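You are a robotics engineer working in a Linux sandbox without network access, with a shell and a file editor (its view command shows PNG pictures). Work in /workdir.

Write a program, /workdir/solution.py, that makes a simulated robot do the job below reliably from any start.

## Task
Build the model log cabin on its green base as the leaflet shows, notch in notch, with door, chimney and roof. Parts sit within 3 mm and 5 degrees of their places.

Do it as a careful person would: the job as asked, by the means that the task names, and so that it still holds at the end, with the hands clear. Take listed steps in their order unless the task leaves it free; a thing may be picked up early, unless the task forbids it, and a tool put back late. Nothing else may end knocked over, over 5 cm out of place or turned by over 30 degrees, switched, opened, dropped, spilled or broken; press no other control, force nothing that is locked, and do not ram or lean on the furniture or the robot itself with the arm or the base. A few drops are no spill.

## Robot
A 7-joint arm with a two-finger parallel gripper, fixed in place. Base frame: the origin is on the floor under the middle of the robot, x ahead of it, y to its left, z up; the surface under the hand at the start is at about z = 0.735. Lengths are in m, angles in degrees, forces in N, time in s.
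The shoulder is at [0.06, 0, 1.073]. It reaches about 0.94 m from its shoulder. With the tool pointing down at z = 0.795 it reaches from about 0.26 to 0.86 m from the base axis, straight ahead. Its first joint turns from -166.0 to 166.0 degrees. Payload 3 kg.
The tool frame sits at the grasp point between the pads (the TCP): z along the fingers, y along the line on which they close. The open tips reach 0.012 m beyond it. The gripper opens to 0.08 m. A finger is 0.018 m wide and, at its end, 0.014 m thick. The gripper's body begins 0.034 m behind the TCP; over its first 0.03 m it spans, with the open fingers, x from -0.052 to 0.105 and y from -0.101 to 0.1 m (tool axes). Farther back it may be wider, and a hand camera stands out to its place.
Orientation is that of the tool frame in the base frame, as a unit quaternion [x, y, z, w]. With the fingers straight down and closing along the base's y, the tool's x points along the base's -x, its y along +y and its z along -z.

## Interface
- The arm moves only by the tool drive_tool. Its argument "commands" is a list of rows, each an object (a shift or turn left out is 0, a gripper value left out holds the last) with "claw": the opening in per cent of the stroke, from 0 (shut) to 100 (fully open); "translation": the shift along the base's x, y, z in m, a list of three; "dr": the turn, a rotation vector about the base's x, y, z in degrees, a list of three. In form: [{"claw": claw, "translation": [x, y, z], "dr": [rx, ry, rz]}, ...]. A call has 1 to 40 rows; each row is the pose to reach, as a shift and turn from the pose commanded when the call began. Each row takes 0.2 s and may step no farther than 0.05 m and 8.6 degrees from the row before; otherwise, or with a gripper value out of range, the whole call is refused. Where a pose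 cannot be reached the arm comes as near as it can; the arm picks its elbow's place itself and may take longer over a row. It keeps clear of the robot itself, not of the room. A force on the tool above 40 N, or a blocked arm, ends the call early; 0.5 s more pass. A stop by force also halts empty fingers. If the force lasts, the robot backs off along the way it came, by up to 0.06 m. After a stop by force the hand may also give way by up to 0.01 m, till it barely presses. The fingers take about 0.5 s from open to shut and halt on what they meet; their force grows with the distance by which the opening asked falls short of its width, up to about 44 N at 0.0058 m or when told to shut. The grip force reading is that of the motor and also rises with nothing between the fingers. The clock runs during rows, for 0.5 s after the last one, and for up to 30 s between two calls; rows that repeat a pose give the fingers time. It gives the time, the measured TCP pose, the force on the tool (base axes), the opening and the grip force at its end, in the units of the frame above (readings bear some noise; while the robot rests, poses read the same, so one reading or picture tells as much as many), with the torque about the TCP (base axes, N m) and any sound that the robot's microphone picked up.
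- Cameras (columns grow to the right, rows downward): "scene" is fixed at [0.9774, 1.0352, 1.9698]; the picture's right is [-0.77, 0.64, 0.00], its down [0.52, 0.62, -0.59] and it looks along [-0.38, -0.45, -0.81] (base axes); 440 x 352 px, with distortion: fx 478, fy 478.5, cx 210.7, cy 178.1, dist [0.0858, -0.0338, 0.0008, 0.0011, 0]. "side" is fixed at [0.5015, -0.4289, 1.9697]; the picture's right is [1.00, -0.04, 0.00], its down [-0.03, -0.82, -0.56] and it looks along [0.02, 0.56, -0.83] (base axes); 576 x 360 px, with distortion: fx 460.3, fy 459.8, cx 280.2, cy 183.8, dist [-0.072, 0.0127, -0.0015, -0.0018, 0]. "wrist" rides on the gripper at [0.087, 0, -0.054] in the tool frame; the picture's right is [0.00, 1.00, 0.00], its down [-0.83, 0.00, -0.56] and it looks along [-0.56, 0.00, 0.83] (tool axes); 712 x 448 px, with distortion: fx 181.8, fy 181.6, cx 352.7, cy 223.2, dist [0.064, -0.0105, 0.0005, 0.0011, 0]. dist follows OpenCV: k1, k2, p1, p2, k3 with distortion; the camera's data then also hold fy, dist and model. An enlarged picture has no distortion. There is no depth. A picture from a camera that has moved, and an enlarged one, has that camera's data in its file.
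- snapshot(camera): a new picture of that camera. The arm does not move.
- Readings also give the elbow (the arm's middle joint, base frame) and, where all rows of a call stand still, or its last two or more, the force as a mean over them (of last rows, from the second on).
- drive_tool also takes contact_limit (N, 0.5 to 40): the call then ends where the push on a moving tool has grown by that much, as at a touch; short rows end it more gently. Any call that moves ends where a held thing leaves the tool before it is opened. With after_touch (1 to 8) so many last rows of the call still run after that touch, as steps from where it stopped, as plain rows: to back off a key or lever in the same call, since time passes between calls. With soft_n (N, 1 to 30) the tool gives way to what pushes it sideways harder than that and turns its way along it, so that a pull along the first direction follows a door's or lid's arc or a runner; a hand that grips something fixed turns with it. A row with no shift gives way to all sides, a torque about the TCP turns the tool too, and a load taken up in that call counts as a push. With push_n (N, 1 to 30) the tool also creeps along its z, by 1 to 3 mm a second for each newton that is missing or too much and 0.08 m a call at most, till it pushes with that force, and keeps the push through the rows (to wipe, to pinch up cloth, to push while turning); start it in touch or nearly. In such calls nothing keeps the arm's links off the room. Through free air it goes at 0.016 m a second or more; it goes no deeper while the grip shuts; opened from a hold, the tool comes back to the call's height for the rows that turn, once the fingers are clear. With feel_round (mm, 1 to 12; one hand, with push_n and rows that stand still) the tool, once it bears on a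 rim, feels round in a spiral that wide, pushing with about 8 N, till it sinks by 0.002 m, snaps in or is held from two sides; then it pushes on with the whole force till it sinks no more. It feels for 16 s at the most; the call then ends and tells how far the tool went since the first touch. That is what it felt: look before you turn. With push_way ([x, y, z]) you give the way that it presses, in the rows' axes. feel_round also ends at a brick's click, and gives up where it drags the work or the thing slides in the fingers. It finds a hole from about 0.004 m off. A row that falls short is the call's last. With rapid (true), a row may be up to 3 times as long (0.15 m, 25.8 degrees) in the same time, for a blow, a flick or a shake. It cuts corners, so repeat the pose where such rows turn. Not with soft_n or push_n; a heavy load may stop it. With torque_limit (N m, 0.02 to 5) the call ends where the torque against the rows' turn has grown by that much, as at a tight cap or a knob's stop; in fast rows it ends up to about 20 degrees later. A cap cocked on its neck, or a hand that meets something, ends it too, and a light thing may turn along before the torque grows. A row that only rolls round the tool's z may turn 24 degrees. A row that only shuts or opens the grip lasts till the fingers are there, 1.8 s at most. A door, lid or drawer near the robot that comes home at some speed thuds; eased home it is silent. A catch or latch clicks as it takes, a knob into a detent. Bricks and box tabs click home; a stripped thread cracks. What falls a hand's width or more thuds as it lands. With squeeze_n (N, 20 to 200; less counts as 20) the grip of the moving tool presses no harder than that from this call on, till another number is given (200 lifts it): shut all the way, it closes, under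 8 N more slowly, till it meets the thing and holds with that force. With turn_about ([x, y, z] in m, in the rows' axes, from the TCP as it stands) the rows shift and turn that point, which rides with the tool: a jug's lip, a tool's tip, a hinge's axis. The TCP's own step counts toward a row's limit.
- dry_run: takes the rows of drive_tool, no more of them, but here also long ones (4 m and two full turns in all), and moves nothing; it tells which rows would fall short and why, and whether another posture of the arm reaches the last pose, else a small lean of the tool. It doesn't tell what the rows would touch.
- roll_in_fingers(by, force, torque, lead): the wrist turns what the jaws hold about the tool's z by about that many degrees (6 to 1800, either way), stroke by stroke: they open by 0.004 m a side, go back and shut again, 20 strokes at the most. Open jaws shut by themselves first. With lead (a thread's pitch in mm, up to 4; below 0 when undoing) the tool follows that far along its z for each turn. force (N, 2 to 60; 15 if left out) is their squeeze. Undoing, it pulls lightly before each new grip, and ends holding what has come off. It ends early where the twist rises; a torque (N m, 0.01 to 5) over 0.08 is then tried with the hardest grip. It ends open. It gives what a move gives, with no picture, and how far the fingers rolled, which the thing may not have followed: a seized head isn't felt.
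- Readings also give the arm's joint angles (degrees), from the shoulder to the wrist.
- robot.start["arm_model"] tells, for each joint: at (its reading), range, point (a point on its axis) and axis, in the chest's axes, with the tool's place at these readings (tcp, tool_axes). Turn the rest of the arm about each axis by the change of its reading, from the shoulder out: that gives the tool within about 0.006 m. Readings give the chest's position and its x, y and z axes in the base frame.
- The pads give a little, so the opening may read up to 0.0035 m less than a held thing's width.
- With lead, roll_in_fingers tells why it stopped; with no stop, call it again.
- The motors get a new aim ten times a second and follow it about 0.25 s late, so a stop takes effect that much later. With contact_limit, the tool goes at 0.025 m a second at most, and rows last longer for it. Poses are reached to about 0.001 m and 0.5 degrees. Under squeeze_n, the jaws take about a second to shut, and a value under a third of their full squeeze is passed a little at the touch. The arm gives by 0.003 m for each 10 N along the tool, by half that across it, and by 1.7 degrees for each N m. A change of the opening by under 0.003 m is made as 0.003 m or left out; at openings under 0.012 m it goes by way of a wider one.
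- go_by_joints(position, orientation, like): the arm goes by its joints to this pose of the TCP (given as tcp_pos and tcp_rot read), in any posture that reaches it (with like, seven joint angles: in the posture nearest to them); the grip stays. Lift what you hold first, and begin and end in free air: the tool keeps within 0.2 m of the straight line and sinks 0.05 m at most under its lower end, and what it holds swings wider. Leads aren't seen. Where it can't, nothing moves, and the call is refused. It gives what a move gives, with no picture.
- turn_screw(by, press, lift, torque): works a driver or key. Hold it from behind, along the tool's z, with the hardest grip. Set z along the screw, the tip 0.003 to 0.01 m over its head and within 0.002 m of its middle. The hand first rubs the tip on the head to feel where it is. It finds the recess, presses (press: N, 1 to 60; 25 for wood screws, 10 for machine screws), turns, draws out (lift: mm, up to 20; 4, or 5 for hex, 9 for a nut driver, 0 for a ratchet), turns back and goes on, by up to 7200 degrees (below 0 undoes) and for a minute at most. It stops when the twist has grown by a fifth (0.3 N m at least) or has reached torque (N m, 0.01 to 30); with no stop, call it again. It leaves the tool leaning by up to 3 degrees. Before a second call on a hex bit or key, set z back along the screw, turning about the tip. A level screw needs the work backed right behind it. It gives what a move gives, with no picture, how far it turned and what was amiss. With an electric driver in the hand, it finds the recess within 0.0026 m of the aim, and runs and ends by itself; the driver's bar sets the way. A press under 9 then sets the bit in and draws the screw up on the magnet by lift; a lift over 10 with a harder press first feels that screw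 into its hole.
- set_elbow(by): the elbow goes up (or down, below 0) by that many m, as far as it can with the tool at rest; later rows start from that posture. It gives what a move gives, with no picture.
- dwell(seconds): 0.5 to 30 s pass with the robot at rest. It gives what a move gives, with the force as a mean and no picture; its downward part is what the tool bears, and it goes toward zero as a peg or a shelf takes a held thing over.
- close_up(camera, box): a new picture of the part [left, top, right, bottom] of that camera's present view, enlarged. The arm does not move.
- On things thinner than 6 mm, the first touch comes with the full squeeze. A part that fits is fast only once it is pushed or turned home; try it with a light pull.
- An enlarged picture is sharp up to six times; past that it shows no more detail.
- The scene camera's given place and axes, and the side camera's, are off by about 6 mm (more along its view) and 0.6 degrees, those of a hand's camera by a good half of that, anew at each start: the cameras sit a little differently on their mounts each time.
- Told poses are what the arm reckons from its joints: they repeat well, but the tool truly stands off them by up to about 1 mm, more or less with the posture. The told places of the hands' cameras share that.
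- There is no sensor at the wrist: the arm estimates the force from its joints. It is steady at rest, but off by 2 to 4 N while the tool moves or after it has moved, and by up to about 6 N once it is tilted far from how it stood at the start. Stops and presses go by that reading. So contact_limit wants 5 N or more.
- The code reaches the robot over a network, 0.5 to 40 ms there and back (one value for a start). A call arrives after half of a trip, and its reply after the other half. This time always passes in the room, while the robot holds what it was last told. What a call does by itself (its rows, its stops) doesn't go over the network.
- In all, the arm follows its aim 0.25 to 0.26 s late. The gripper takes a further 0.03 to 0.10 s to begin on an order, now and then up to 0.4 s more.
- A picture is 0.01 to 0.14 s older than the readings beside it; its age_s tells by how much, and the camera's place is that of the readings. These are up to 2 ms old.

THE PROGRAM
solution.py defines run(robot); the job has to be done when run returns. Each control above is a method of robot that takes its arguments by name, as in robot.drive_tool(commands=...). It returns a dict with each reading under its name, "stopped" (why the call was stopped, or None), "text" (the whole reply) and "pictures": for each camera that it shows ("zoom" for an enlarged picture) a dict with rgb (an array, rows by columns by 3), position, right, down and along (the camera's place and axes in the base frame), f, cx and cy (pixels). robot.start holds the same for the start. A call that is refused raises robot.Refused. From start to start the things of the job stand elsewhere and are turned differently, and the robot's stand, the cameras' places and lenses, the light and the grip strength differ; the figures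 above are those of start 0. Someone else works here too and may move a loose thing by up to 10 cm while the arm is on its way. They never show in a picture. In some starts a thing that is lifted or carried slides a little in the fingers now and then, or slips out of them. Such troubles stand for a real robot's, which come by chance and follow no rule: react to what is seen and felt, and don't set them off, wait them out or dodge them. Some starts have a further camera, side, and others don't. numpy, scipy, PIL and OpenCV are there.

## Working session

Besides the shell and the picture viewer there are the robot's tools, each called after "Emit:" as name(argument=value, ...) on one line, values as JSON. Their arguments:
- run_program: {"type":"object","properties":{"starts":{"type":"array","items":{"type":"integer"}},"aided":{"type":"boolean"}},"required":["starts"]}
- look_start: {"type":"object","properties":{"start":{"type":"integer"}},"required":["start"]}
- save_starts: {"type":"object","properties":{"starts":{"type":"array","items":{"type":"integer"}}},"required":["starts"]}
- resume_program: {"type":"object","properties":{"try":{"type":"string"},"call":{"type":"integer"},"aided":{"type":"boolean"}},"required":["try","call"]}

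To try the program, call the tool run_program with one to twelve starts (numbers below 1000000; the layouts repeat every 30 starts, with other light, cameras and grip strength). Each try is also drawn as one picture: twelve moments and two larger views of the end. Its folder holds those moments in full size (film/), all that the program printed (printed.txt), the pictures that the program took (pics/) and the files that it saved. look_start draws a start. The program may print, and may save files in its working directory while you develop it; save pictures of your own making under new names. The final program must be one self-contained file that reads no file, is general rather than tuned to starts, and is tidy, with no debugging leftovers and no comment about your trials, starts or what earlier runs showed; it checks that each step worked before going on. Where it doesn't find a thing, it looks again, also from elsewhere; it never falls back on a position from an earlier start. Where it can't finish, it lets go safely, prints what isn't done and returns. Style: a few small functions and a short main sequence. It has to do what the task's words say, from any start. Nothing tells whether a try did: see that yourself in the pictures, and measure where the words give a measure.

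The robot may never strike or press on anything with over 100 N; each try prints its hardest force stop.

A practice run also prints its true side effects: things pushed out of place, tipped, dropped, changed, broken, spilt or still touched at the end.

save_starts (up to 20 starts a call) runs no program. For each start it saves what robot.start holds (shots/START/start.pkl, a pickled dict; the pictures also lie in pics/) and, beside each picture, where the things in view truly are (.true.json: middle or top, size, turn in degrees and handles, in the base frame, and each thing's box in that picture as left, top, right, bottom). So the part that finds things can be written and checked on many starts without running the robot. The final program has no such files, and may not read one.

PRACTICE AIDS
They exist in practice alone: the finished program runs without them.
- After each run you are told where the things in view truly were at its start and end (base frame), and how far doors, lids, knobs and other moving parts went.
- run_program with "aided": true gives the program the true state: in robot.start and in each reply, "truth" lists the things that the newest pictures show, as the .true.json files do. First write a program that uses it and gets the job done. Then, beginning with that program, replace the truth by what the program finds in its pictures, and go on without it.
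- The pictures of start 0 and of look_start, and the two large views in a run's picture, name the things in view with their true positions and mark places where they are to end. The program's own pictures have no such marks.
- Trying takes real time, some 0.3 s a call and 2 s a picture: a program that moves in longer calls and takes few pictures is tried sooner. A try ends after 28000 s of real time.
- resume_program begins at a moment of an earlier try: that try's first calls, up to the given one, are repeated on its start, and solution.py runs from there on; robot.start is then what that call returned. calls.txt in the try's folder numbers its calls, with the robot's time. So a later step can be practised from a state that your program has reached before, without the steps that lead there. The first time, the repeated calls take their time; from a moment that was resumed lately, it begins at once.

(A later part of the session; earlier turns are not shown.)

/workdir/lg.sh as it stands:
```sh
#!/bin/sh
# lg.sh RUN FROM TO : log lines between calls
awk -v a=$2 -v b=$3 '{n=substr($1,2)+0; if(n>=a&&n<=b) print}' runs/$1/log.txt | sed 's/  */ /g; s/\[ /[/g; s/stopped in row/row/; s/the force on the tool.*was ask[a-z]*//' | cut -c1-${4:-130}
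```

View /workdir/tmp/f.png

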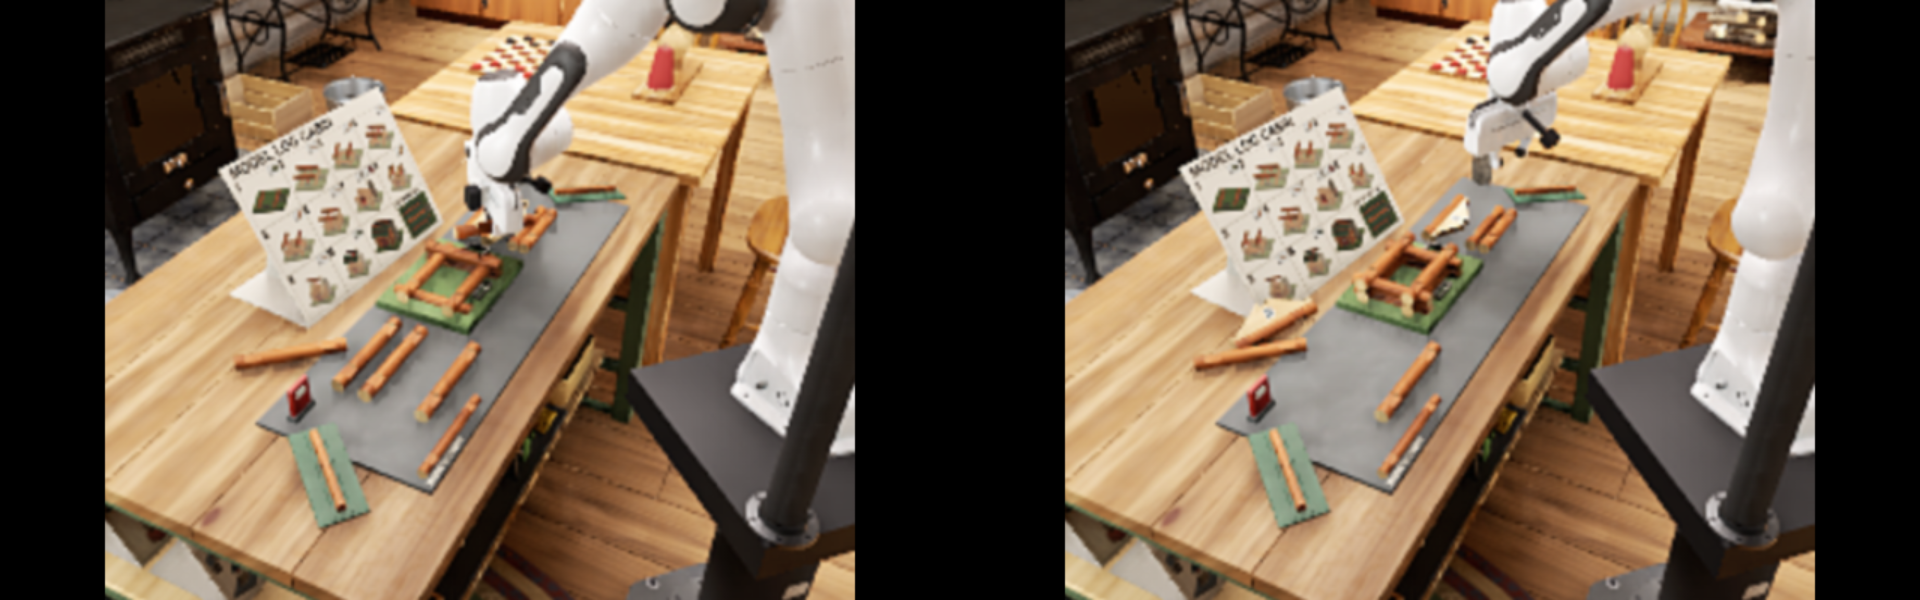

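```bash
cd /workdir && cat ov.py; ./lg.sh 039_start6 150 204 | grep -v down; python - <<'E'
import cv2,numpy as np,glob
f=sorted(glob.glob('runs/039_start6/pics/*zoom.png'))
ims=[cv2.imread(f[n]) for n in (46,47,48,49,50,51)]
ims=[cv2.resize(x,(int(x.shape[1]*400/x.shape[0]),400)) for x in ims]
ims=[np.pad(x,((0,0),(0,max(0,640-x.shape[1])),(0,0)))[:,:640] for x in ims]
cv2.imwrite('tmp/f.png',np.vstack([np.hstack(ims[:3]),np.hstack(ims[3:])]))
E
```

```text
# ov.py RUN picN... : overlay logged fits
exec(open('lib.py').read())
run=sys.argv[1]; s=int(run.split('start')[1]); L=pickle.load(open(f'runs/{run}/log.pkl','rb')); files=sorted(glob.glob(f'runs/{run}/pics/*zoom.png'))
if not glob.glob(f'runs/{run}/pics/000*') or len(files)>0 and int(os.path.basename(files[0])[:3])>20: files=files[int(os.environ.get('OFF',0)):]
ims=[]
for n in map(int,[a for a in sys.argv[2:] if a.isdigit()]):
    p=load(files[n]); v=View(p); v.rgb=p['rgb']; items=[]
    for tag,k,T,m,VT in L:
        if m==n: v.T=VT; items.append((globals()[k],T))
    im=draw(v,items if 'raw' not in sys.argv else [],1); cv2.putText(im,str(n),(5,20),0,.7,(255,255,255),2); ims.append(im)
W=1500; k=1 if len(ims)==1 else 2 if len(ims)<5 else 3; w=W//k
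ims=[cv2.resize(i,None,fx=min(w/i.shape[1],w*.8/i.shape[0]),fy=min(w/i.shape[1],w*.8/i.shape[0]),interpolation=cv2.INTER_AREA) for i in ims]
h=max(i.shape[0] for i in ims); out=np.zeros((h*-(-len(ims)//k),W,3),np.uint8)
for n,i in enumerate(ims): out[n//k*h:n//k*h+i.shape[0],n%k*w:n%k*w+i.shape[1]]=i
cv2.imwrite('tmp/ov.png',out)
c154 load short log 0.65 [-59.1 1.1 47.7 -0.1 -0.2 -90.3] [-0. 0.2 2.9 -0.2 0.1 0. ] pic37
c154 base 0.62 [0.7 1. 0.4 -0. -0. -0.2] [0.1 0. 0.5 0. 0. -0. ] pic37
c160 base 0.64 [0.8 1. 0.4 -0. -0. -0.2] [0. -0.1 0.1 -0. 0. 0. ] pic38
c160 seated short log 0.64 [-59.2 1. 25.1 2.6 -0.3 -90.3] [0.2 0.1 0.1 2.6 -0.3 -0.1] pic38
c164 sight long log 0.72 [-227.3 -19.5 -5.3 5.2 -0.2 -0.2] pic39
c164 take long log 0.41 [-227.3 -19.9 -1.4 -174.8 -0.2 -0.2] [-0. 0. 4. 180. 0. 0.] 
c169 load long log 0.6 [-228. -20.1 33.9 5.4 -0.1 -0.2] [-0. 0.2 0.5 0.3 -0.3 0.1] pic40
c172 load long log 0.59 [1. 46.4 63.2 -1.5 -0.3 0. ] [0.1 0. -0.1 -1.8 0. -0.3] pic41
c172 base 0.69 [0.6 1.3 0.6 -0. -0. -0.2] [-0.2 0.3 0.2 0. -0. -0. ] pic41
c178 base 0.66 [0.5 1.3 0.6 -0. -0. -0.2] [-0.1 -0. -0.1 0. -0. -0.1] pic42
c178 seated long log 0.66 [0.9 46.7 37.6 2.1 -0.4 -0.7] [0.2 0.4 0.1 2.1 -0.4 -0.5] pic42
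c182 sight long log 0.73 [-227.3 30.5 -5.9 5.1 0.1 -0.1] pic43
c182 take long log 0.43 [-227.3 30.5 -1.9 -179.9 0.1 -0.1] [0. 0.3 4. 175. 0. 0. ] 
c187 load long log 0.6 [-226.7 30.3 33.7 4.5 -0.1 -0.2] [-0.3 -0.1 0.6 -0.2 0.2 0. ] pic44
c191 load long log 0.63 [0.3 -43.1 62. 1.9 -0. -0.4] [0.2 -0.1 0.1 1.9 0. 0.1] pic45
c191 base 0.6 [0.9 1.6 0.4 -0. -0. -0.3] [0.4 0.3 -0.2 -0. 0. -0.1] pic45
c197 base 0.6 [0.8 1.4 0.4 -0. -0. -0.2] [-0.1 -0.2 0.1 -0. 0. 0.1] pic46
c197 seated long log 0.72 [0. -43.6 37.5 0.7 -0.3 -0.3] [-0.6 -0. 0.2 0.7 -0.3 -0.1] pic46
c202 sight short log 0.73 [252.4 -70.2 -5.9 0.8 -0. -0.1] pic47
c202 take short log 1.08 [252.4 -71.7 2. -169.2 -0. -0.1] [-0. -1.4 7.9 -170. -0. 0. ] 
c204 ! drive_tool row 2:  [-0.1, -0.2, 0.5] 0.0396 []
c204 Trying again: row 2: ; the commanded pose now lies on the row's line, as far along as the tool got
```

View /workdir/tmp/f.png

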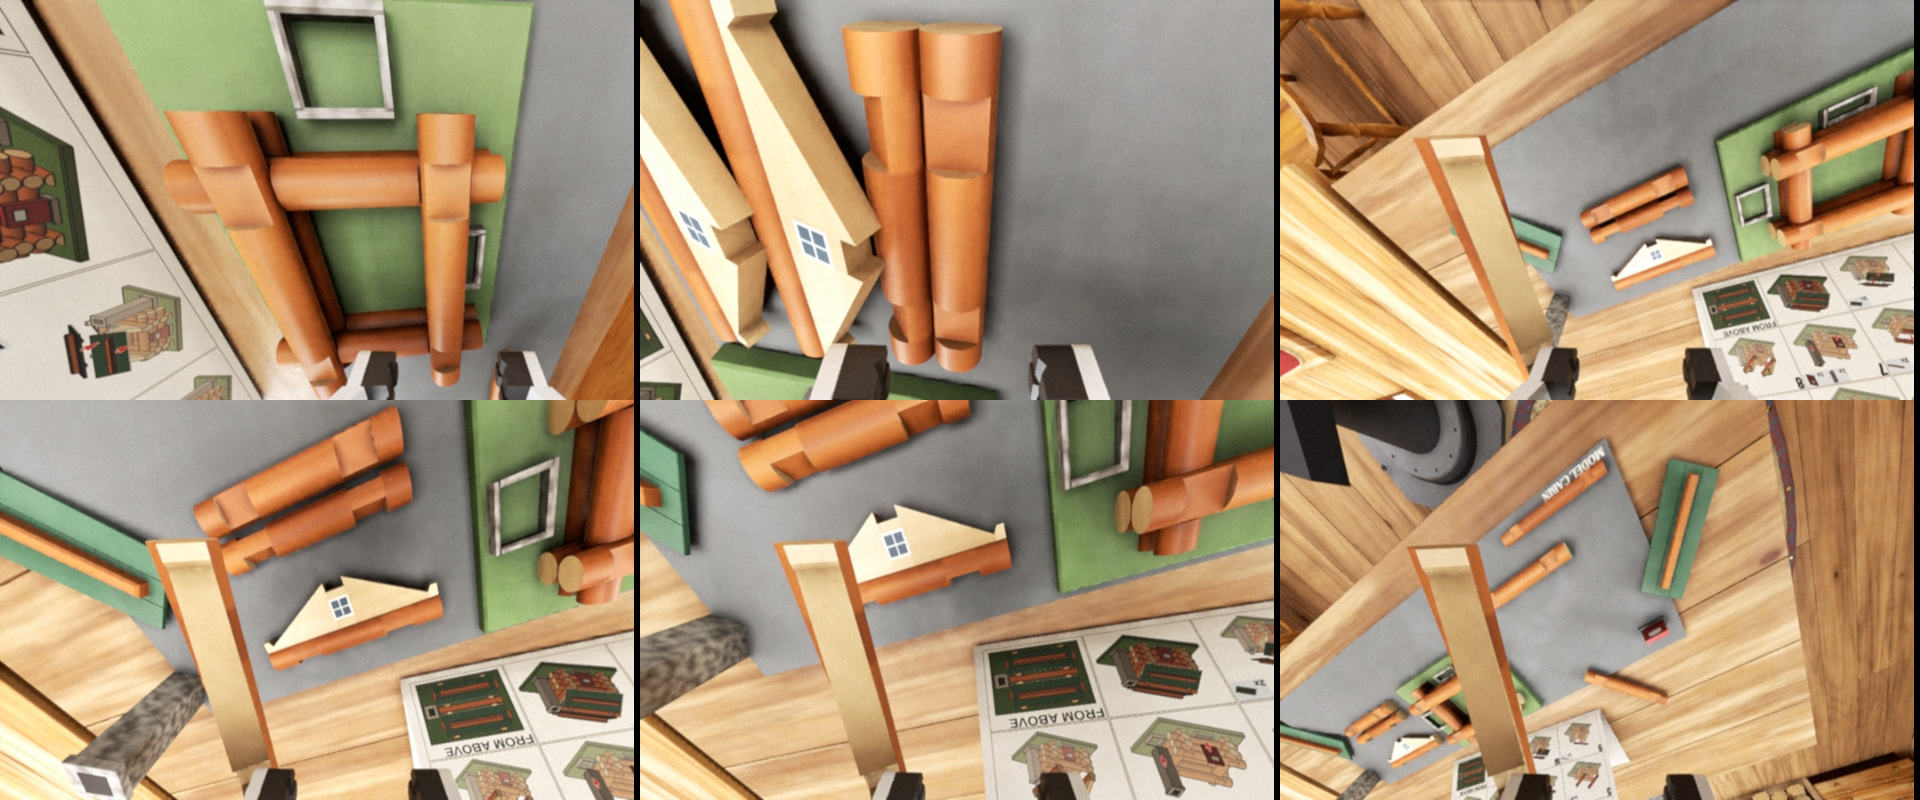

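```bash
cd /workdir && ./lg.sh 039_start6 69 150 | grep -v "down\|base"; python - <<'E'
import cv2,numpy as np,glob
f=sorted(glob.glob('runs/039_start6/pics/*zoom.png'))
ims=[cv2.imread(f[n]) for n in (30,31,32,34,35,36)]
ims=[cv2.resize(x,(int(x.shape[1]*400/x.shape[0]),400)) for x in ims]
ims=[np.pad(x,((0,0),(0,max(0,640-x.shape[1])),(0,0)))[:,:640] for x in ims]
cv2.imwrite('tmp/f.png',np.vstack([np.hstack(ims[:3]),np.hstack(ims[3:])]))
E
```

```text
c69 ! drive_tool row 3:  [-1.9, -0.8, 2.4] 0.03 []
c69 Trying again: row 3: ; the commanded pose now lies on the row's line, as far along as the tool got
c82 sight long log 0.7 [-185.2 -226.4 -14.5 -0.2 -0.1 -1.5] pic22
c82 take long log 0.84 [-148.6 -227.3 -10.4 179.8 -0.1 -1.5] [36.6 0. 4. 180. 0. 0. ] 
c87 load long log 0.53 [-185. -226.9 25.5 -0.1 -0. -1.4] [0.2 -0. 0.1 0.2 -0. 0.1] pic23
c91 load long log 0.5 [0.5 -45.3 38.1 -0.3 0. 0.1] [0.2 -0.2 0. -0.3 0.1 0.1] pic24
c97 seated long log 0.64 [0.1 -43.9 13. -1.2 -0.1 -0.3] [-0.1 -0.1 0.4 -1.2 -0.1 -0.2] pic25
c101 sight short log 0.68 [252.2 -169.7 -5.4 2.4 -0.1 -0.2] pic26
c101 take short log 0.32 [252.2 -169.9 -1.4 -177.6 -0.1 -0.2] [-0. 0. 4. 180. 0. 0.] 
c106 load short log 0.58 [252.8 -169.5 34.5 1.5 -0.1 -0.2] [0.1 0. 0.5 -0.7 0. -0. ] pic27
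c110 load short log 0.67 [60.4 0.7 49.5 -1.9 -0.1 -90.2] [0.1 -0.2 -0.1 -2. 0. 0. ] pic28
c116 seated short log 0.65 [60.9 1. 24.9 1.6 -0.3 -90.2] [-0.1 0.3 0.3 1.6 -0.3 -0.1] pic29
c120 sight ridge pole 0.72 [-64.5 -173.7 -9.1 6.3 0. 5.9] pic30
c122 sight ridge pole 0.69 [-64.5 -173.7 -8.4 2.8 -0.3 5.7] pic31
c122 take ridge pole 0.69 [-64.5 -174. -0.4 -177.2 -0.3 5.7] [-0. 0. 8. 180. 0. 0.] 
c127 load ridge pole 0.61 [-64.1 -173.3 31.4 5.7 -0.1 5.7] [0.2 0.3 0.4 2.9 -0.2 -0.1] pic32
c131 load ridge pole 0.6 [-327.2 -172.5 15. -1.7 0. -0.3] [-0.2 0. 0. -1.6 0.1 -0. ] pic33
c137 seated ridge pole 0.63 [-327.1 -173.9 -9.9 6. 0.5 -0.5] [-0.2 -1.1 0.2 6. 0.5 -0.4] pic34
c144 sight short log 0.68 [252.4 -119.7 -5.4 1.1 -0.1 -0.2] pic35
c144 take short log 0.41 [252.4 -119.8 -1.4 -178.9 -0.1 -0.2] [-0. 0. 4. 180. 0. 0.] 
c149 load short log 0.62 [252.4 -119.7 34.2 0.8 -0.1 -0.2] [0.3 -0.2 -0. -0.2 0.1 0.1] pic36
```

View /workdir/tmp/f.png

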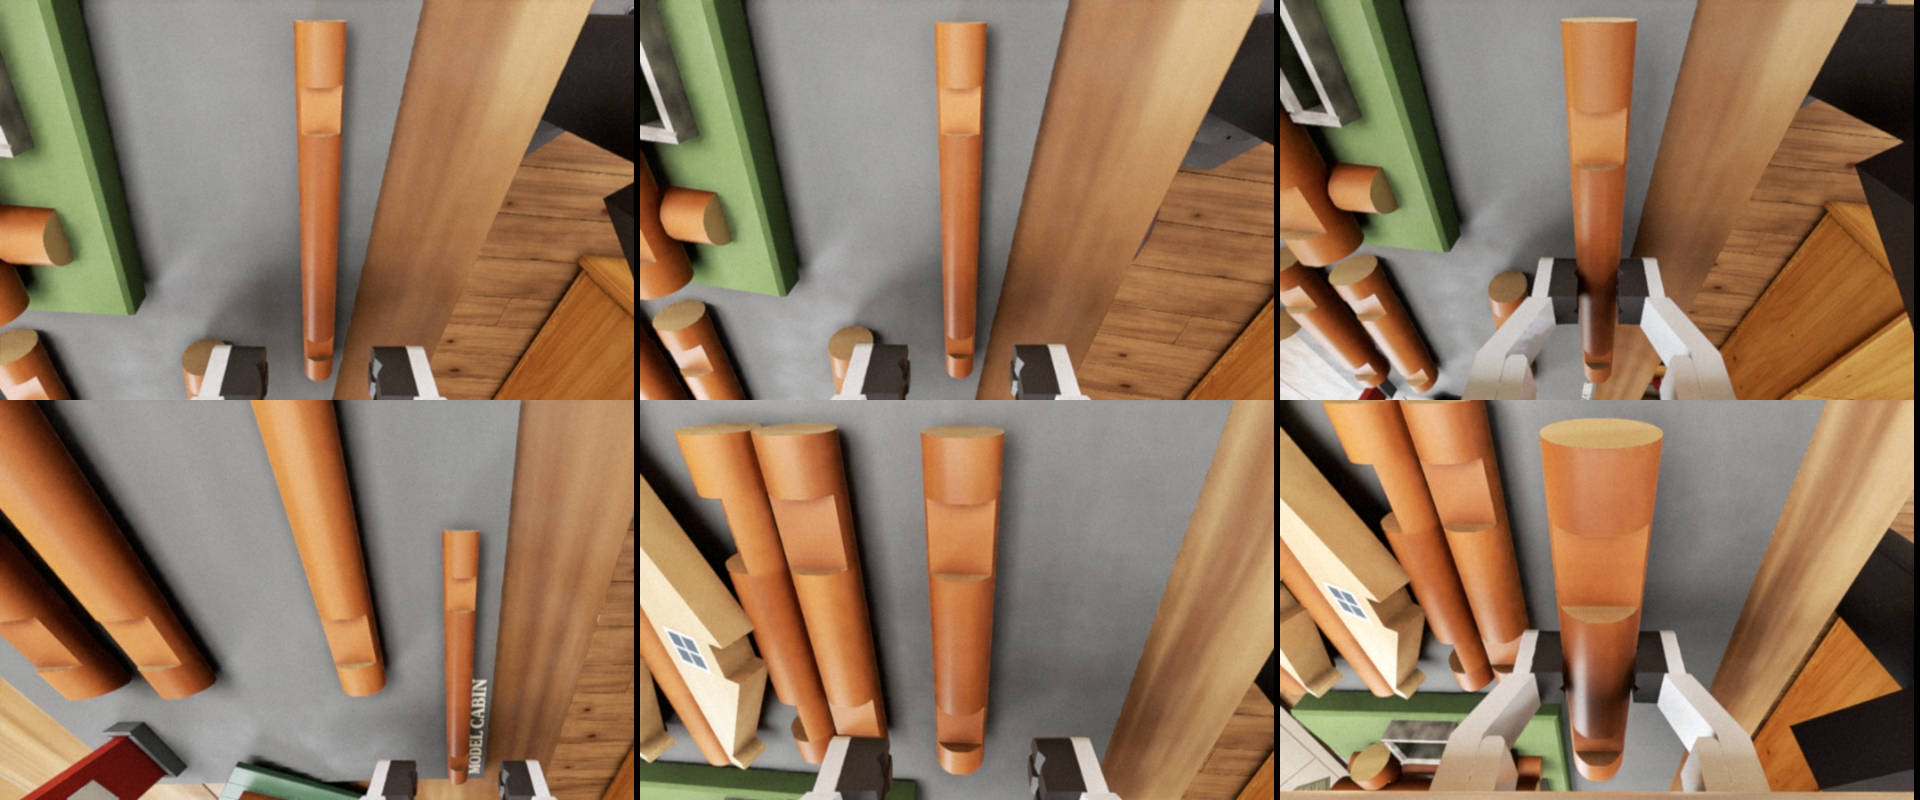

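```bash
cd /workdir && python - <<'E'
import cv2,numpy as np,glob
f=sorted(glob.glob('runs/039_start6/pics/*zoom.png'))
ims=[cv2.imread(f[n]) for n in (10,14,19,26)]
for n in ('02_123s','03_180s'):
    x=cv2.imread(f'runs/039_start6/film/{n}.png'); ims.append(x[80:230,280:520])
ims=[cv2.resize(x,(int(x.shape[1]*400/x.shape[0]),400),interpolation=cv2.INTER_CUBIC) for x in ims]
ims=[np.pad(x,((0,0),(0,max(0,640-x.shape[1])),(0,0)))[:,:640] for x in ims]
cv2.imwrite('tmp/f.png',np.vstack([np.hstack(ims[:3]),np.hstack(ims[3:])]))
E
grep -E "^c(2[6-9]|3[0-3]|4[0-9]|5[0-9]|6[0-9]|7[0-2]) " runs/039_start6/moves.txt | sed 's/\[[^]]*\] \[[^]]*\]//' | cut -c1-100
```

```text
c26 go_by 42.8  [0.4599, 0.4273, 0.9308] [1.1, -0.8, -0.1] 0.0
c27 drive 44.5  [0.4598, 0.4282, 0.8022] [-0.7, 0.2, 0.6] 0.0
c28 drive 48.4  [0.4606, 0.4284, 0.7735] [-0.3, -0.1, 2.1] 0.0
c29 drive 49.5  [0.4603, 0.4282, 0.8336] [-0.6, 0.0, -1.6] 0.0
c30 drive 51.0  [0.4606, 0.4278, 0.9309] [0.6, 0.3, 0.0] 0.0
c31 go_by 51.9  [0.4691, 0.4183, 0.9315] [-0.5, -0.1, -0.6] 0.0
c33 go_by 80.9  [0.3648, 0.492, 0.9317] [0.2, -0.2, 0.2] 0.0
c40 go_by 94.3  [0.6062, 0.4201, 0.9376] [-0.7, 1.1, 0.7] 0.0
c41 go_by 96.4  [0.6245, 0.2361, 0.9316] [0.1, -0.1, 0.0] 0.0
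c43 drive 104.0  [0.6252, 0.235, 0.9316] [0.3, 0.5, 0.0] 0.0389
c44 go_by 105.6  [0.4642, 0.4311, 0.9321] [1.1, -1.7, 0.0] 0.0389
c45 go_by 107.9  [0.2453, 0.5364, 0.9317] [-0.1, 0.3, 0.5] 0.0389
c46 drive 110.1  [0.2443, 0.5376, 0.8198] [0.7, 0.8, 1.3] 0.0389
c48 drive 111.2  [0.2494, 0.539, 0.7942] [-0.2, 0.5, 0.8] 0.0389
c49 drive 113.3  [0.2494, 0.5398, 0.76] [-0.7, 0.6, 2.5] 0.0389
c50 drive 114.2  [0.2494, 0.5398, 0.7598] [-0.8, 0.6, 2.5] 0.0223
c51 drive 115.5  [0.2491, 0.5396, 0.7997] [-0.4, 0.0, -0.8] 0.0223
c53 drive 116.6  [0.2492, 0.5396, 0.8033] [-0.1, 0.3, -0.8] 0.0223
c54 drive 119.8  [0.373, 0.5146, 0.8028] [-0.5, 0.5, 0.4] 0.0223
c55 drive 122.9  [0.4906, 0.46, 0.8033] [-0.8, 0.2, 0.1] 0.0223
c57 drive 124.0  [0.4919, 0.4599, 0.8035] [-0.9, -0.6, -0.8] 0.0223
c58 drive 125.5  [0.4913, 0.4599, 0.7845] [-0.2, 0.6, 0.9] 0.0223
c59 drive 126.8  [0.492, 0.4595, 0.779] [0.0, -0.1, 1.0] 0.0223
c60 drive 127.7  [0.492, 0.4595, 0.779] [0.1, 0.0, 0.8] 0.0432
c61 drive 128.8  [0.4922, 0.4592, 0.839] [0.1, 0.1, 0.4] 0.0432
c63 drive 131.2  [0.4922, 0.4591, 0.8388] [0.0, 0.1, 0.2] 0.0302
c64 go_by 132.6  [0.3334, 0.4459, 0.8432] [0.9, 0.8, 0.6] 0.0302
c65 go_by 134.1  [0.1957, 0.3761, 0.8391] [-0.1, 0.1, 0.3] 0.0302
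c66 drive 135.0  [0.1958, 0.3756, 0.8108] [-0.5, 0.2, 1.1] 0.0302
c68 drive 136.1  [0.195, 0.3727, 0.786] [-0.2, 0.3, -0.2] 0.0302
c69 drive 138.2  [0.1946, 0.3736, 0.7557] [-1.9, -0.8, 2.4] 0.03
c70 drive 139.1  [0.1945, 0.3735, 0.7557] [-0.6, -0.2, 1.0] 0.0302
c71 drive 140.0  [0.1945, 0.3735, 0.7557] [-0.6, 0.5, 0.6] 0.0384
c72 drive 141.1  [0.1943, 0.3731, 0.816] [-1.0, 0.1, -0.6] 0.0384
```

View /workdir/tmp/f.png

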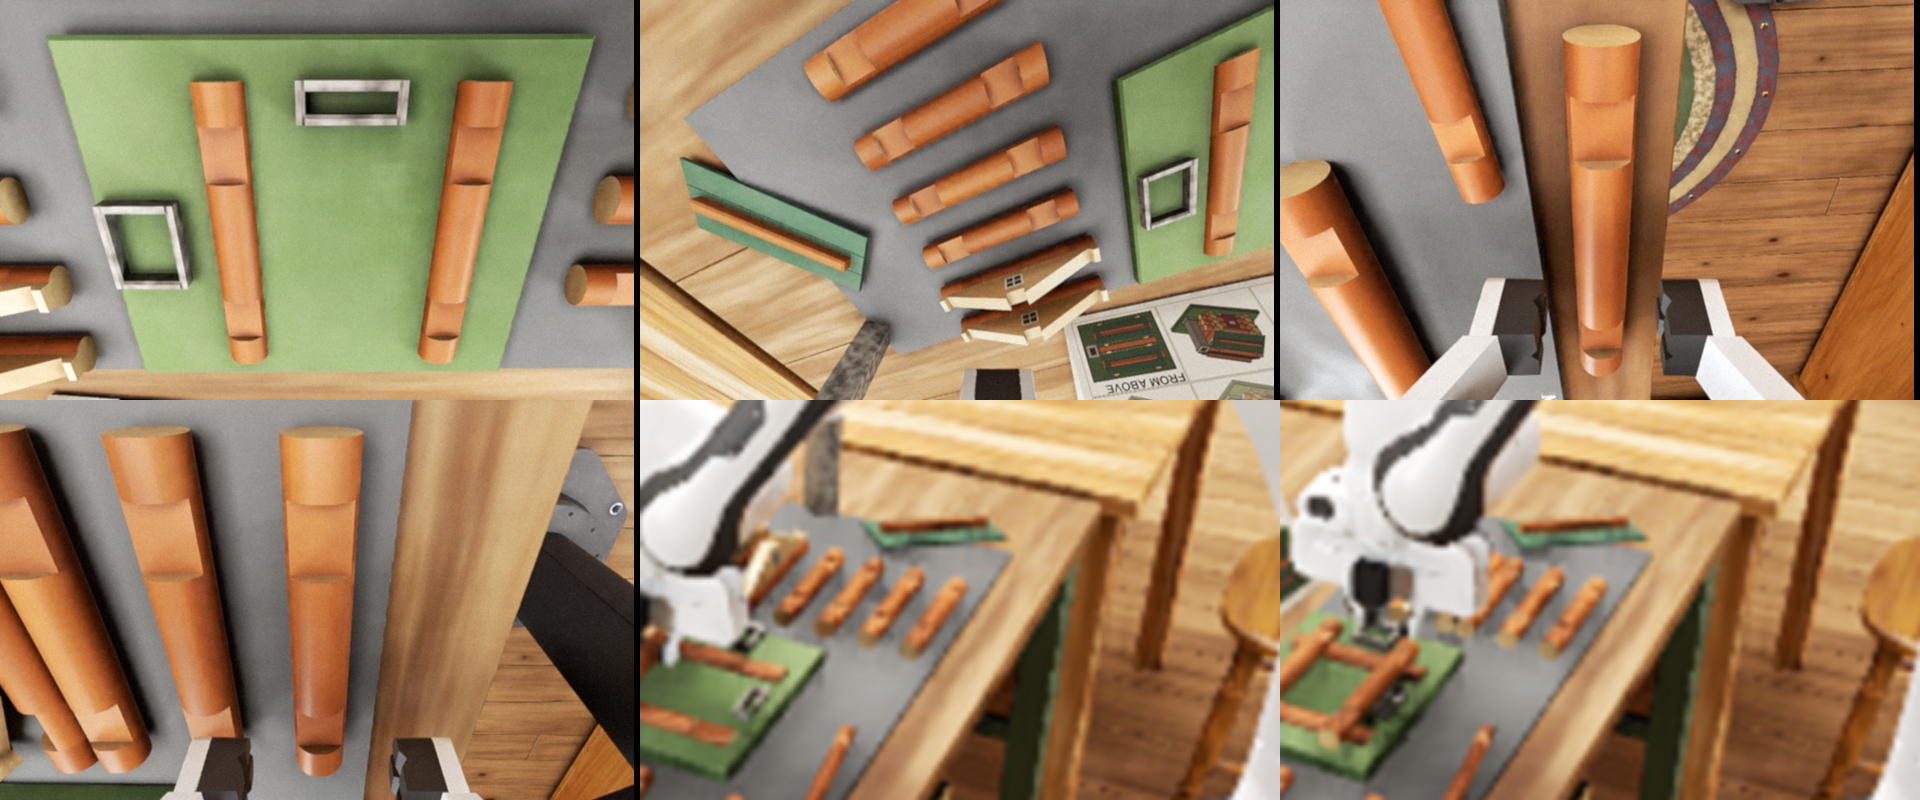

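```bash
cd /workdir && for r in 039_start17 039_start22 039_start10; do echo == $r; grep -n -B4 -A6 "fell short\|no room\|can be gripped" runs/$r/log.txt | sed 's/  */ /g; s/\[ /[/g' | cut -c1-140; done
```

```text
== 039_start17
125-c272 down short log 1.4 [-60. -1.2 52. -0.3 0.1 -90. ] [1. -0. -2.6 -0.3 -0.1 0.3] 
126-c273 down short log -1.4 [-60.3 2.3 52. -0.3 0.1 -90. ] [-2.5 0.2 -2.6 -0.3 -0.1 0.3] 
127-c274 down short log 2.1 [-60. -2.4 51.9 -0.3 0.1 -90. ] [2.2 -0. -2.5 -0.3 -0.1 0.3] 
128-c275 down short log -2.1 [-60.2 2.8 52. -0.3 0.1 -90.1] [-3. 0.1 -2.6 -0.3 -0.1 0.4] 
129:c277 Trying again: the arm fell short
130-c336 sight short log 0.71 [-60.3 2.8 49.2 1.5 0.2 90. ] pic80
131-c338 sight short log 0.68 [-60.1 2.9 49.3 -0.2 0.2 90.1] pic81
132-c338 take short log 0.37 [-60.2 2.9 53.3 -179.8 -0.2 -89.9] [-0. 0. 4. 180. 0. 180.] 
133-c343 load short log 0.64 [-60.1 2.4 88.3 -0.2 0.1 90. ] [-0.3 -0.5 0.7 0.4 -0.1 0.1] pic82
134-c345 load short log 0.64 [-60.1 0.2 75.4 1.8 -0.2 90.5] [0.4 0.3 -0.3 -1.6 -0. -0. ] pic83
135-c345 base 0.46 [-0.4 0.3 -0. -0. -0. 0.1] [-0.4 0.1 -0.3 -0. 0. -0.1] pic83
--
229-c543 take roof panel 2.39 [-444.9 -161.6 5.8 159.7 -14.1 94.7] [-27.1 0. 22.7 180. -15. 0. ] 
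230-c548 load roof panel 0.69 [-437.1 -134.9 24.2 -19.6 -0.1 89.5] [-0.2 -0.3 -0.2 0.1 -0. -0.1] pic127
231-c553 load roof panel 0.65 [-0.7 -44. 130.5 29.5 -0.4 -0.4] [-0.8 0.5 -0.4 0.5 0.4 0.1] pic128
232-c553 base 0.53 [-0.1 -0.5 -0.4 0. -0. -0.1] [-0. -0.9 0.5 -0. -0. 0.1] pic128
233:c553 Trying again: the fingers have no room to set the roof panel down
234-c558 load roof panel 0.7 [-0.2 -45.2 134.7 21.9 -0.1 -0.2] [0.1 -0.2 -0.1 -0.2 -0.1 -0. ] pic129
235-c558 base 0.63 [-0.1 -0.5 -0.3 0. -0. -0.2] [0. 0. 0.1 -0. -0. -0.1] pic129
236-c561 down roof panel 0 [-0.7 -44.5 110.2 22.2 0.2 -0.3] [-0.3 -0.5 -0.5 0.2 -0.2 0.2] 
237-c561 down roof panel 0 [-0.7 -44.5 110.2 22.2 0.2 -0.3] [-0.3 -0.5 -0.5 0.2 -0.2 0.2] 
238-c564 base 0.53 [-0.1 -0.3 -0.5 0. -0. 0. ] [-0. 0.2 -0.2 -0. -0. 0.2] pic130
239-c564 seated roof panel 0.67 [-0.8 -44.7 104.7 29.8 -0.7 -0.4] [-0.7 -1.9 -4.5 7.8 -0.8 -0.2] pic130
== 039_start22
195-c433 seated roof panel 0.76 [-0.1 44.8 103.7 29. 0.1 179.6] [0.6 -1.4 -0.1 0.1 0. -0.2] pic94
196-c438 sight roof panel 0.8 [-417.5 -77.8 -16.7 -0.3 5.6 172. ] pic95
197-c438 take roof panel 1.52 [-394.7 -81.1 4.6 -179.7 -5.6 -8. ] [-25. 0. 19. 180. 0. 180.] 
198-c443 load roof panel 0.78 [-417.6 -76.6 24. -0. 5.8 172.5] [-0.6 -0.6 -0.2 -0. 0.2 -0.2] pic96
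199:c447 Trying again: the arm fell short
200-c453 load roof panel 0.7 [1.7 -44.1 129.6 -29.2 -0.3 -180. ] [-0.3 0.3 0.3 0.1 -0.1 0.1] pic97
201-c453 base 0.61 [-0.5 -0.3 -0.4 -0. -0. 0.1] [-0.9 -0.6 0.8 -0. -0. 0.3] pic97
202:c453 Trying again: the fingers have no room to set the roof panel down
203-c469 sight roof panel 0.8 [-417.9 -77.4 -16.9 -0.3 5.6 172.1] pic99
204-c469 take roof panel 1.87 [-395.1 -80.6 4.5 -179.7 -5.6 -7.9] [-25. 0. 19. 180. 0. 180.] 
205-c474 load roof panel 0.78 [-417.9 -77.6 22.7 0.4 5.8 172.5] [0.1 -0.6 -0.3 -0.5 -0.1 -0.3] pic100
206-c481 load roof panel 0.71 [-0.1 -44.2 129.8 -28.8 0.2 179.8] [-0.1 0.3 0.3 0.2 0.1 0.3] pic101
207-c481 base 0.58 [0.8 -0.6 -0.3 -0. -0. -0.1] [1.3 -0.3 0.2 -0. -0. -0.2] pic101
208-c484 down roof panel 0 [0.3 -44.3 106. -28.6 -0.1 -179.7] [-0.3 -0.1 -0.5 -0.3 -0.3 -0.2] 
== 039_start10
136-c302 load door 0.72 [243.4 -179.2 7.1 0. 0.1 179.5] [0.1 -0.1 0.1 0. -0.1 0.5] pic73
137-c305 down door 0 [242.9 -179. -17.5 0.2 -0.1 179.5] [0.5 0.4 -0.4 -0.1 0.2 0.3] 
138-c305 down door 0 [242.9 -179. -17.5 0.2 -0.1 179.5] [0.5 0.4 -0.4 -0.1 0.2 0.3] 
139-c308 seated door 0.77 [242.9 -179.3 -18.4 -0.5 0. 179.8] [0.5 1. -0.4 -0.5 0. 0. ] pic74
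140:c308 Trying again: no long log can be gripped
141-c329 sight long log 0.58 [-395.4 149.7 -15. 47.8 0.2 13.7] pic78
142-c332 sight long log 0.56 [-395.6 149.9 -15.2 47.8 0.1 13.7] pic79
143-c332 take long log 3.17 [-359.6 156.9 -7.4 167.2 -0.1 -166.3] [36.6 4.6 6.6 -145. 0. -180. ] 
144-c337 load long log 0.55 [-395.3 150.2 24.6 43.9 0.2 13.6] [-0.6 0.5 0.9 4. 0.4 0.4] pic80
145-c342 load long log 0.41 [0. -43.9 85.8 1.2 -0. -179.5] [0.1 0.4 0.2 -1.2 -0.2 0. ] pic81
146-c342 base 0.51 [0.5 -0.5 -0.4 -0. 0. -0.1] [0.3 -1. -0.2 -0. 0. -0.1] pic81
--
160-c379 take chimney 3.96 [-221.5 -50. 5.6 -179.9 -29.5 -179.8] [-6.9 0. 69. 180. 60. 180. ] 
161-c384 load chimney 0.68 [-289.2 -50. 37.7 29.4 88.9 29.6] [-0.7 0.3 -0. -0.5 -0.4 -0.2] pic89
162-c389 load chimney 0.59 [107.8 1.1 23.8 -0.1 -0.4 170.4] [2.1 -1.1 -0.5 8.4 -0.9 4.9] pic90
163-c389 base 0.31 [0.5 0.1 -0.8 0. 0. 0.1] [0.4 0.6 -0.5 -0. -0. 0.1] pic90
164:c389 Trying again: the fingers have no room to set the chimney down
165-c394 ! drive_tool stopped in row 17: the held thing left the tool; the commanded pose is [-1.3, -0.8, 2.2] 0.0 []
166-c394 Trying again: the chimney slipped out of the fingers
167-c408 sight chimney 0.61 [-162.8 -102.5 -1.8 -98.3 89.5 81. ] pic93
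168-c408 take chimney 1.44 [-227.8 -101.8 2.1 -179.5 -0.1 -0.7] [-4. 0. 65. -0. 90. 0.] 
169-c413 load chimney 0.62 [-163.6 -102.8 37.6 -7.1 89.2 172.5] [0. 0.2 -0.2 -0.3 -1. 0.1] pic94
170-c416 load chimney 0.53 [-161.2 -47.6 24.4 -134.8 89.6 45.2] [-0.4 -0.2 0.4 0.2 -0. -0. ] pic95
```

```bash
cd /workdir && ./lg.sh 039_start17 262 277 | cut -c1-110; grep -E "^c(26[6-9]|27[0-9]) " runs/039_start17/moves.txt | cut -c1-160; grep -E "^c(44[3-9]|45[0-3]) " runs/039_start22/moves.txt | cut -c1-190; cat runs/039_start17/printed.txt | head; sed -n '/c27[0-7]/p' runs/039_start17/calls.txt | head -3
```

```text
c263 load short log 0.65 [-59.9 -0.4 74.1 -1.6 0.1 -90. ] [-0.1 0.1 -0.5 -1.5 0.1 0.1] pic62
c263 base 0.5 [0.1 0.2 0.2 -0. -0. 0.3] [-0.2 -0.1 1. -0. 0. 0. ] pic62
c266 ! drive_tool row 4:  [-0.8, 1.6, -0.5] 0.0224 []
c266 down short log 0 [-59.8 0.6 52.3 0.2 -0.2 -89.6] [-0.7 -0.3 -2.9 0.2 0.2 -0.2] 
c269 down short log 0 [-60.6 0.3 51.9 -0.3 0. -90. ] [-0.5 0.6 -2.5 -0.3 -0. 0.3] 
c270 down short log 0.7 [-60.4 -1. 52. -0.3 0. -90. ] [0.8 0.4 -2.6 -0.3 -0. 0.3] 
c271 down short log -0.7 [-60.7 0.6 51.9 -0.3 0. -90. ] [-0.8 0.7 -2.5 -0.3 -0. 0.3] 
c272 down short log 1.4 [-60. -1.2 52. -0.3 0.1 -90. ] [1. -0. -2.6 -0.3 -0.1 0.3] 
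c273 down short log -1.4 [-60.3 2.3 52. -0.3 0.1 -90. ] [-2.5 0.2 -2.6 -0.3 -0.1 0.3] 
c274 down short log 2.1 [-60. -2.4 51.9 -0.3 0.1 -90. ] [2.2 -0. -2.5 -0.3 -0.1 0.3] 
c275 down short log -2.1 [-60.2 2.8 52. -0.3 0.1 -90.1] [-3. 0.1 -2.6 -0.3 -0.1 0.4] 
c277 Trying again: the arm fell short
c266 drive 412.2 [14.1, 16.9, -3.2, 141.0, -3.0, 22.8, 13.3] [] [0.5293, 0.0873, 0.8188] [-0.8, 1.6, -0.5] 0.0224
c267 drive 413.2 [14.1, 16.4, -3.2, 141.2, -3.1, 23.1, 13.3] [] [0.5284, 0.0876, 0.8215] [-0.6, 1.3, -3.3] 0.0224
c268 drive 414.1 [13.8, 16.1, -2.9, 141.6, -2.5, 22.6, 12.8] [] [0.5282, 0.0869, 0.8225] [-0.2, 2.1, -3.4] 0.0224
c269 drive 415.6 [13.7, 16.9, -2.8, 141.1, -2.2, 22.4, 13.0] [] [0.529, 0.0881, 0.8184] [-1.6, 1.1, 2.9] 0.0224
c270 drive 417.3 [13.7, 16.8, -2.8, 141.4, -2.2, 22.2, 13.0] [] [0.5277, 0.0879, 0.8185] [-1.4, 1.0, 2.5] 0.0224
c271 drive 419.0 [13.7, 17.0, -2.8, 141.1, -2.2, 22.4, 13.0] [] [0.5293, 0.0882, 0.8184] [-2.0, 0.6, 3.2] 0.0224
c272 drive 420.7 [13.7, 16.8, -2.8, 141.5, -2.2, 22.2, 13.0] [] [0.5275, 0.0875, 0.8185] [-1.2, 1.6, 4.4] 0.0224
c273 drive 422.4 [13.6, 17.1, -2.7, 140.9, -2.2, 22.4, 13.0] [] [0.531, 0.0878, 0.8185] [-3.3, 1.4, 3.2] 0.0224
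c274 drive 424.1 [13.7, 16.6, -2.8, 141.7, -2.3, 22.0, 13.1] [] [0.5263, 0.0875, 0.8184] [-1.1, 1.3, 4.4] 0.0224
c275 drive 425.9 [13.6, 17.2, -2.7, 140.8, -2.2, 22.5, 12.9] [] [0.5315, 0.0877, 0.8185] [-3.8, 2.6, 4.5] 0.0224
c276 drive 427.0 [13.7, 17.1, -2.9, 140.8, -2.4, 22.5, 13.1] [] [0.5315, 0.0876, 0.8187] [-2.1, 3.3, -1.5] 0.0432
c277 drive 428.3 [13.9, 8.4, -2.9, 141.4, -2.6, 30.5, 13.3] [] [0.5303, 0.0891, 0.8753] [0.2, 3.7, -1.2] 0.0432
c278 drive 429.2 [13.9, 8.5, -2.9, 141.4, -2.6, 30.5, 13.3] [] [0.5303, 0.0891, 0.8751] [0.1, 3.7, -1.2] 0.0432
c279 drive 430.1 [13.9, 8.5, -2.9, 141.4, -2.6, 30.5, 13.3] [] [0.5303, 0.0891, 0.8751] [0.1, 3.7, -1.1] 0.0513
c444 drive 655.1 [84.2, 23.3, 4.2, 108.1, -6.5, 53.2, -35.0] [] [0.0894, 0.6146, 0.9265] [1.9, 1.6, 0.9] 0.0112
c445 drive 660.5 [66.4, 10.4, -3.2, 132.7, -5.3, 21.9, -59.6] [] [0.3191, 0.5118, 0.9346] [0.7, -0.3, 0.2] 0.0112
c446 drive 664.9 [53.2, 0.5, -3.7, 156.2, 25.5, -5.5, -110.8] [] [0.408, 0.3353, 0.9249] [3.7, -0.5, -1.3] 0.0112
c447 drive 666.1 [37.2, 6.3, 20.4, 146.5, 80.1, -7.9, -160.1] [] [0.405, 0.3397, 0.9101] [1.8, 1.4, 1.0] 0.0112
c448 drive 667.0 [37.2, 6.3, 20.4, 146.5, 80.0, -8.0, -160.0] [] [0.4049, 0.3404, 0.9107] [1.4, 2.0, 1.3] 0.0112
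c449 drive 668.6 [31.9, -3.8, 17.8, 156.4, 24.9, -2.4, -110.2] [] [0.4052, 0.34, 0.9507] [2.1, 0.1, 1.3] 0.0112
c450 drive 670.0 [20.7, 0.8, 22.6, 154.3, -9.1, -1.9, -83.5] [] [0.4088, 0.3504, 0.9286] [1.1, 0.8, 1.2] 0.0112
c451 drive 671.6 [21.4, -1.2, 28.3, 156.3, 24.8, -4.6, -109.9] [] [0.4064, 0.3387, 0.9355] [1.1, 2.2, -0.2] 0.0112
c452 drive 672.7 [9.6, 5.7, 42.6, 154.6, 39.4, -10.1, -124.4] [] [0.407, 0.3354, 0.9082] [2.5, 0.6, 0.4] 0.0112
Trying again: the long log slipped out of the fingers
Trying again: the short log slipped out of the fingers
Trying again: the arm fell short
Trying again: the fingers have no room to set the roof panel down
```

```bash
cd /workdir && for r in runs/03[89]_*; do echo $(basename $r) $(grep "sight gable" $r/log.txt | sed 's/\[ */[/' | awk '{printf "%s ", $8}') "|" $(grep -c Trying $r/log.txt) "|" $(grep "Trying" $r/log.txt | sed 's/.*again: //; s/the //g' | cut -c1-22 | sort | uniq -c | sed 's/  */ /g' | tr '\n' ';'); done; grep -h "inspect" runs/039_start10/log.txt | sed 's/  */ /g; s/\[ /[/g' | cut -c1-120
```

```text
038_start1 -0.1 0.2 | 2 | 1 long log is not where ; 1 robot refused a move: ;
038_start10 | 14 | 4 long log cannot be gri; 1 long log is not where ; 2 long log slipped out o; 1 no long log can be gri; 6 no long log is in sigh;
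038_start17 | 15 | 1 cabin does not show wh; 6 chimney is not where i; 1 fingers missed short l; 1 long log slipped out o; 4 no chimney can be grip; 1 robot refused a move: ; 1 there is no free way;
038_start2 -0. 0. | 1 | 1 ridge pole does not go;
038_start22 0.2 0.2 | 5 | 1 ridge pole does not go; 1 roof panel slipped out; 3 short log slipped out ;
038_start24 | 0 |
038_start3 | 15 | 2 long log is not where ; 2 long log slipped out o; 3 no long log is in sigh; 8 robot refused a move: ;
038_start4 -0.1 -0.6 -0.5 | 5 | 1 long log does not stay; 3 ridge pole does not go; 1 stopped in row 3: forc;
038_start5 0. 0. | 0 |
038_start6 | 15 | 7 no short log is in sig; 1 short log cannot be gr; 1 short log does not go ; 5 short log is not where; 1 short log slipped out ;
038_start8 0.1 0.1 | 1 | 1 long log slipped out o;
038_start9 0. -0. | 1 | 1 fingers have no room t;
039_start10 -0.1 0.5 | 4 | 1 chimney slipped out of; 1 door slipped out of fi; 1 fingers have no room t; 1 no long log can be gri;
039_start17 0.3 0.3 | 4 | 1 arm fell short; 1 fingers have no room t; 1 long log slipped out o; 1 short log slipped out ;
039_start22 -0. 0.1 | 4 | 1 arm fell short; 1 door slipped out of fi; 1 fingers have no room t; 1 short log slipped out ;
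039_start24 0.3 0.1 | 0 |
039_start3 0.3 0.4 | 1 | 1 short log slipped out ;
039_start6 96.1 95.9 96.1 164.9 -0.2 0.1 | 20 | 1 door slipped out of fi; 1 gable slipped out of f; 14 no gable can be grippe; 1 short log slipped out ; 2 stopped in row 2: forc; 1 stopped in row 3: forc;
c649 inspect0 111 0.10 long log 0.12 [-0.7 34.3 31.1 -2.4 1.9 1.5] [-0.9 -10.9 19.7 -2.4 1.8 1.7] pic145
c649 inspect1 108 0.33 long log 0.24 [-0.6 -44.4 10.3 -0.7 -0.7 -0.4] [-0.5 0.4 -1.1 -0.7 -0.7 -0.2] pic146
c649 inspect2 86 0.13 short log 0.16 [58.3 0.2 8.2 -3.4 -1.9 91.8] [0.2 1.8 -15.4 -3.4 -1.9 2. ] pic145
c649 inspect3 82 0.17 short log 0.2 [-58.5 -0.8 17.6 -3.8 7. 90.2] [-1.2 -1.4 -6.1 -3.8 7. 0.4] pic146
c649 inspect4 81 0.17 long log 0.04 [-0.7 42.7 37. 0.8 0.1 -1. ] [-1. -2.5 1. 0.8 0.1 -0.8] pic145
c649 inspect5 106 0.35 long log 0.21 [-0.4 -39.3 10.9 0.5 -0.9 -0.7] [-0.4 5.5 -25.1 0.5 -0.9 -0.5] pic146
c649 inspect6 55 0.11 short log 0.15 [54.2 -0.7 30.6 1.4 8.3 94.4] [-0.8 5.9 -17.7 1.4 8.3 4.5] pic145
c649 inspect7 56 0.13 short log 0.12 [-64.8 -0.5 45.4 7.8 1.8 92.6] [-0.9 4.9 -2.9 7.8 1.8 2.7] pic146
c649 inspect8 66 0.32 long log 0.41 [1.3 40.1 67.4 1.7 -1.6 -1.5] [1.1 -5.1 6.8 1.7 -1.6 -1.3] pic145
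c649 inspect9 112 0.41 long log 0.54 [0.9 -46.7 65.7 7.3 -0.8 -0.6] [0.9 -1.9 5.1 7.3 -0.8 -0.4] pic146
c649 inspect10 282 0.56 chimney 0.69 [106.1 -1.5 0.5 -0.5 0.3 0.5] [-1.2 -1.4 1.4 -0.5 0.3 0.7] pic145
c649 inspect11 205 0.17 door 0.23 [-0.3 -68.2 1.1 -1.4 -0.6 0. ] [-0.1 -1.3 2. -1.4 -0.6 0.2] pic146
c649 inspect12 233 0.25 gable 0.35 [58.7 -0.8 71.4 1.6 1.1 90.4] [-0.8 1.4 -1.5 1.6 1.1 0.6] pic145
c649 inspect13 237 0.35 gable 0.4 [-59.3 0.4 72.4 0.2 0.6 89.4] [0. -0.6 -0.5 0.2 0.6 -0.4] pic146
c649 inspect14 300 0.30 ridge pole 0.17 [0.7 -11.3 133. -7.1 -4.3 -3.4] [0.7 -11.5 12.7 -7.1 -4.3 -3.2] pic145
c649 inspect15 821 0.56 roof panel 0.56 [0.1 44.6 104.1 28.6 -0.2 179.5] [0.2 -0.3 -0.2 -0.4 -0.3 -0.2] pic146
c649 inspect16 1053 0.52 roof panel 0.58 [-0. -44.5 104.5 29.2 0. -0.5] [0. -0.4 0.3 0.3 -0.1 -0.3] pic145
```

```bash
cd /workdir && cat t44.py; wc -l tmp/review.txt; head -3 tmp/review.txt
```

```text
# review statistics: every built part in every after-release view
exec(open('lib.py').read())
for run in sys.argv[1:]:
    L=pickle.load(open(f'runs/{run}/log.pkl','rb')); SN=pickle.load(open(f'runs/{run}/snaps.pkl','rb'))
    rows=[l.split() for l in open(f'runs/{run}/log.txt') if ' seated ' in l]
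    for r in rows:
        c,n=int(r[0][1:]),int(r[-1][3:]); sn=[s for s in SN if s['calls']<=c][-1]; B=[T for tag,k,T,m,VT in L if m==n and tag=='base']
        if not B or sn['built']==0: continue
        B=B[0]; v=zoomview(run,n,sn,40); new=[(globals()[k],T) for tag,k,T,m,VT in L if m==n and tag=='seated']
        parts=[(STEPS[s][0],B@STEPS[s][1]) for s in range(sn['built'])]
        for s,p in enumerate(parts):
            others=[(BASE,B),*new,*[o for o in parts if o is not p]]
            full=len(p[0].outline(apply(inv(p[1]),v.T[:3,3]))); k=len(v.visible(*p,others))
            if k/full>.4:
                T=fit(*p,[v],MM,others)
                print(run,n,sn['built'],s,NAME[p[0]],round(k/full,2),round(likeness(*p,[v],others),2),round(likeness(p[0],T,[v],others),2),*show(inv(p[1])@T),flush=True)
475 tmp/review.txt
038_start1 24 1 0 LONG 0.77 0.47 0.67 1.0 0.1 0.4 0.9 -0.2 0.3
038_start1 28 2 0 LONG 0.89 0.52 0.68 0.6 0.3 0.0 0.5 -0.0 0.2
038_start1 28 2 1 LONG 0.67 0.48 0.71 -0.0 0.9 -0.1 1.5 -0.0 0.3
```

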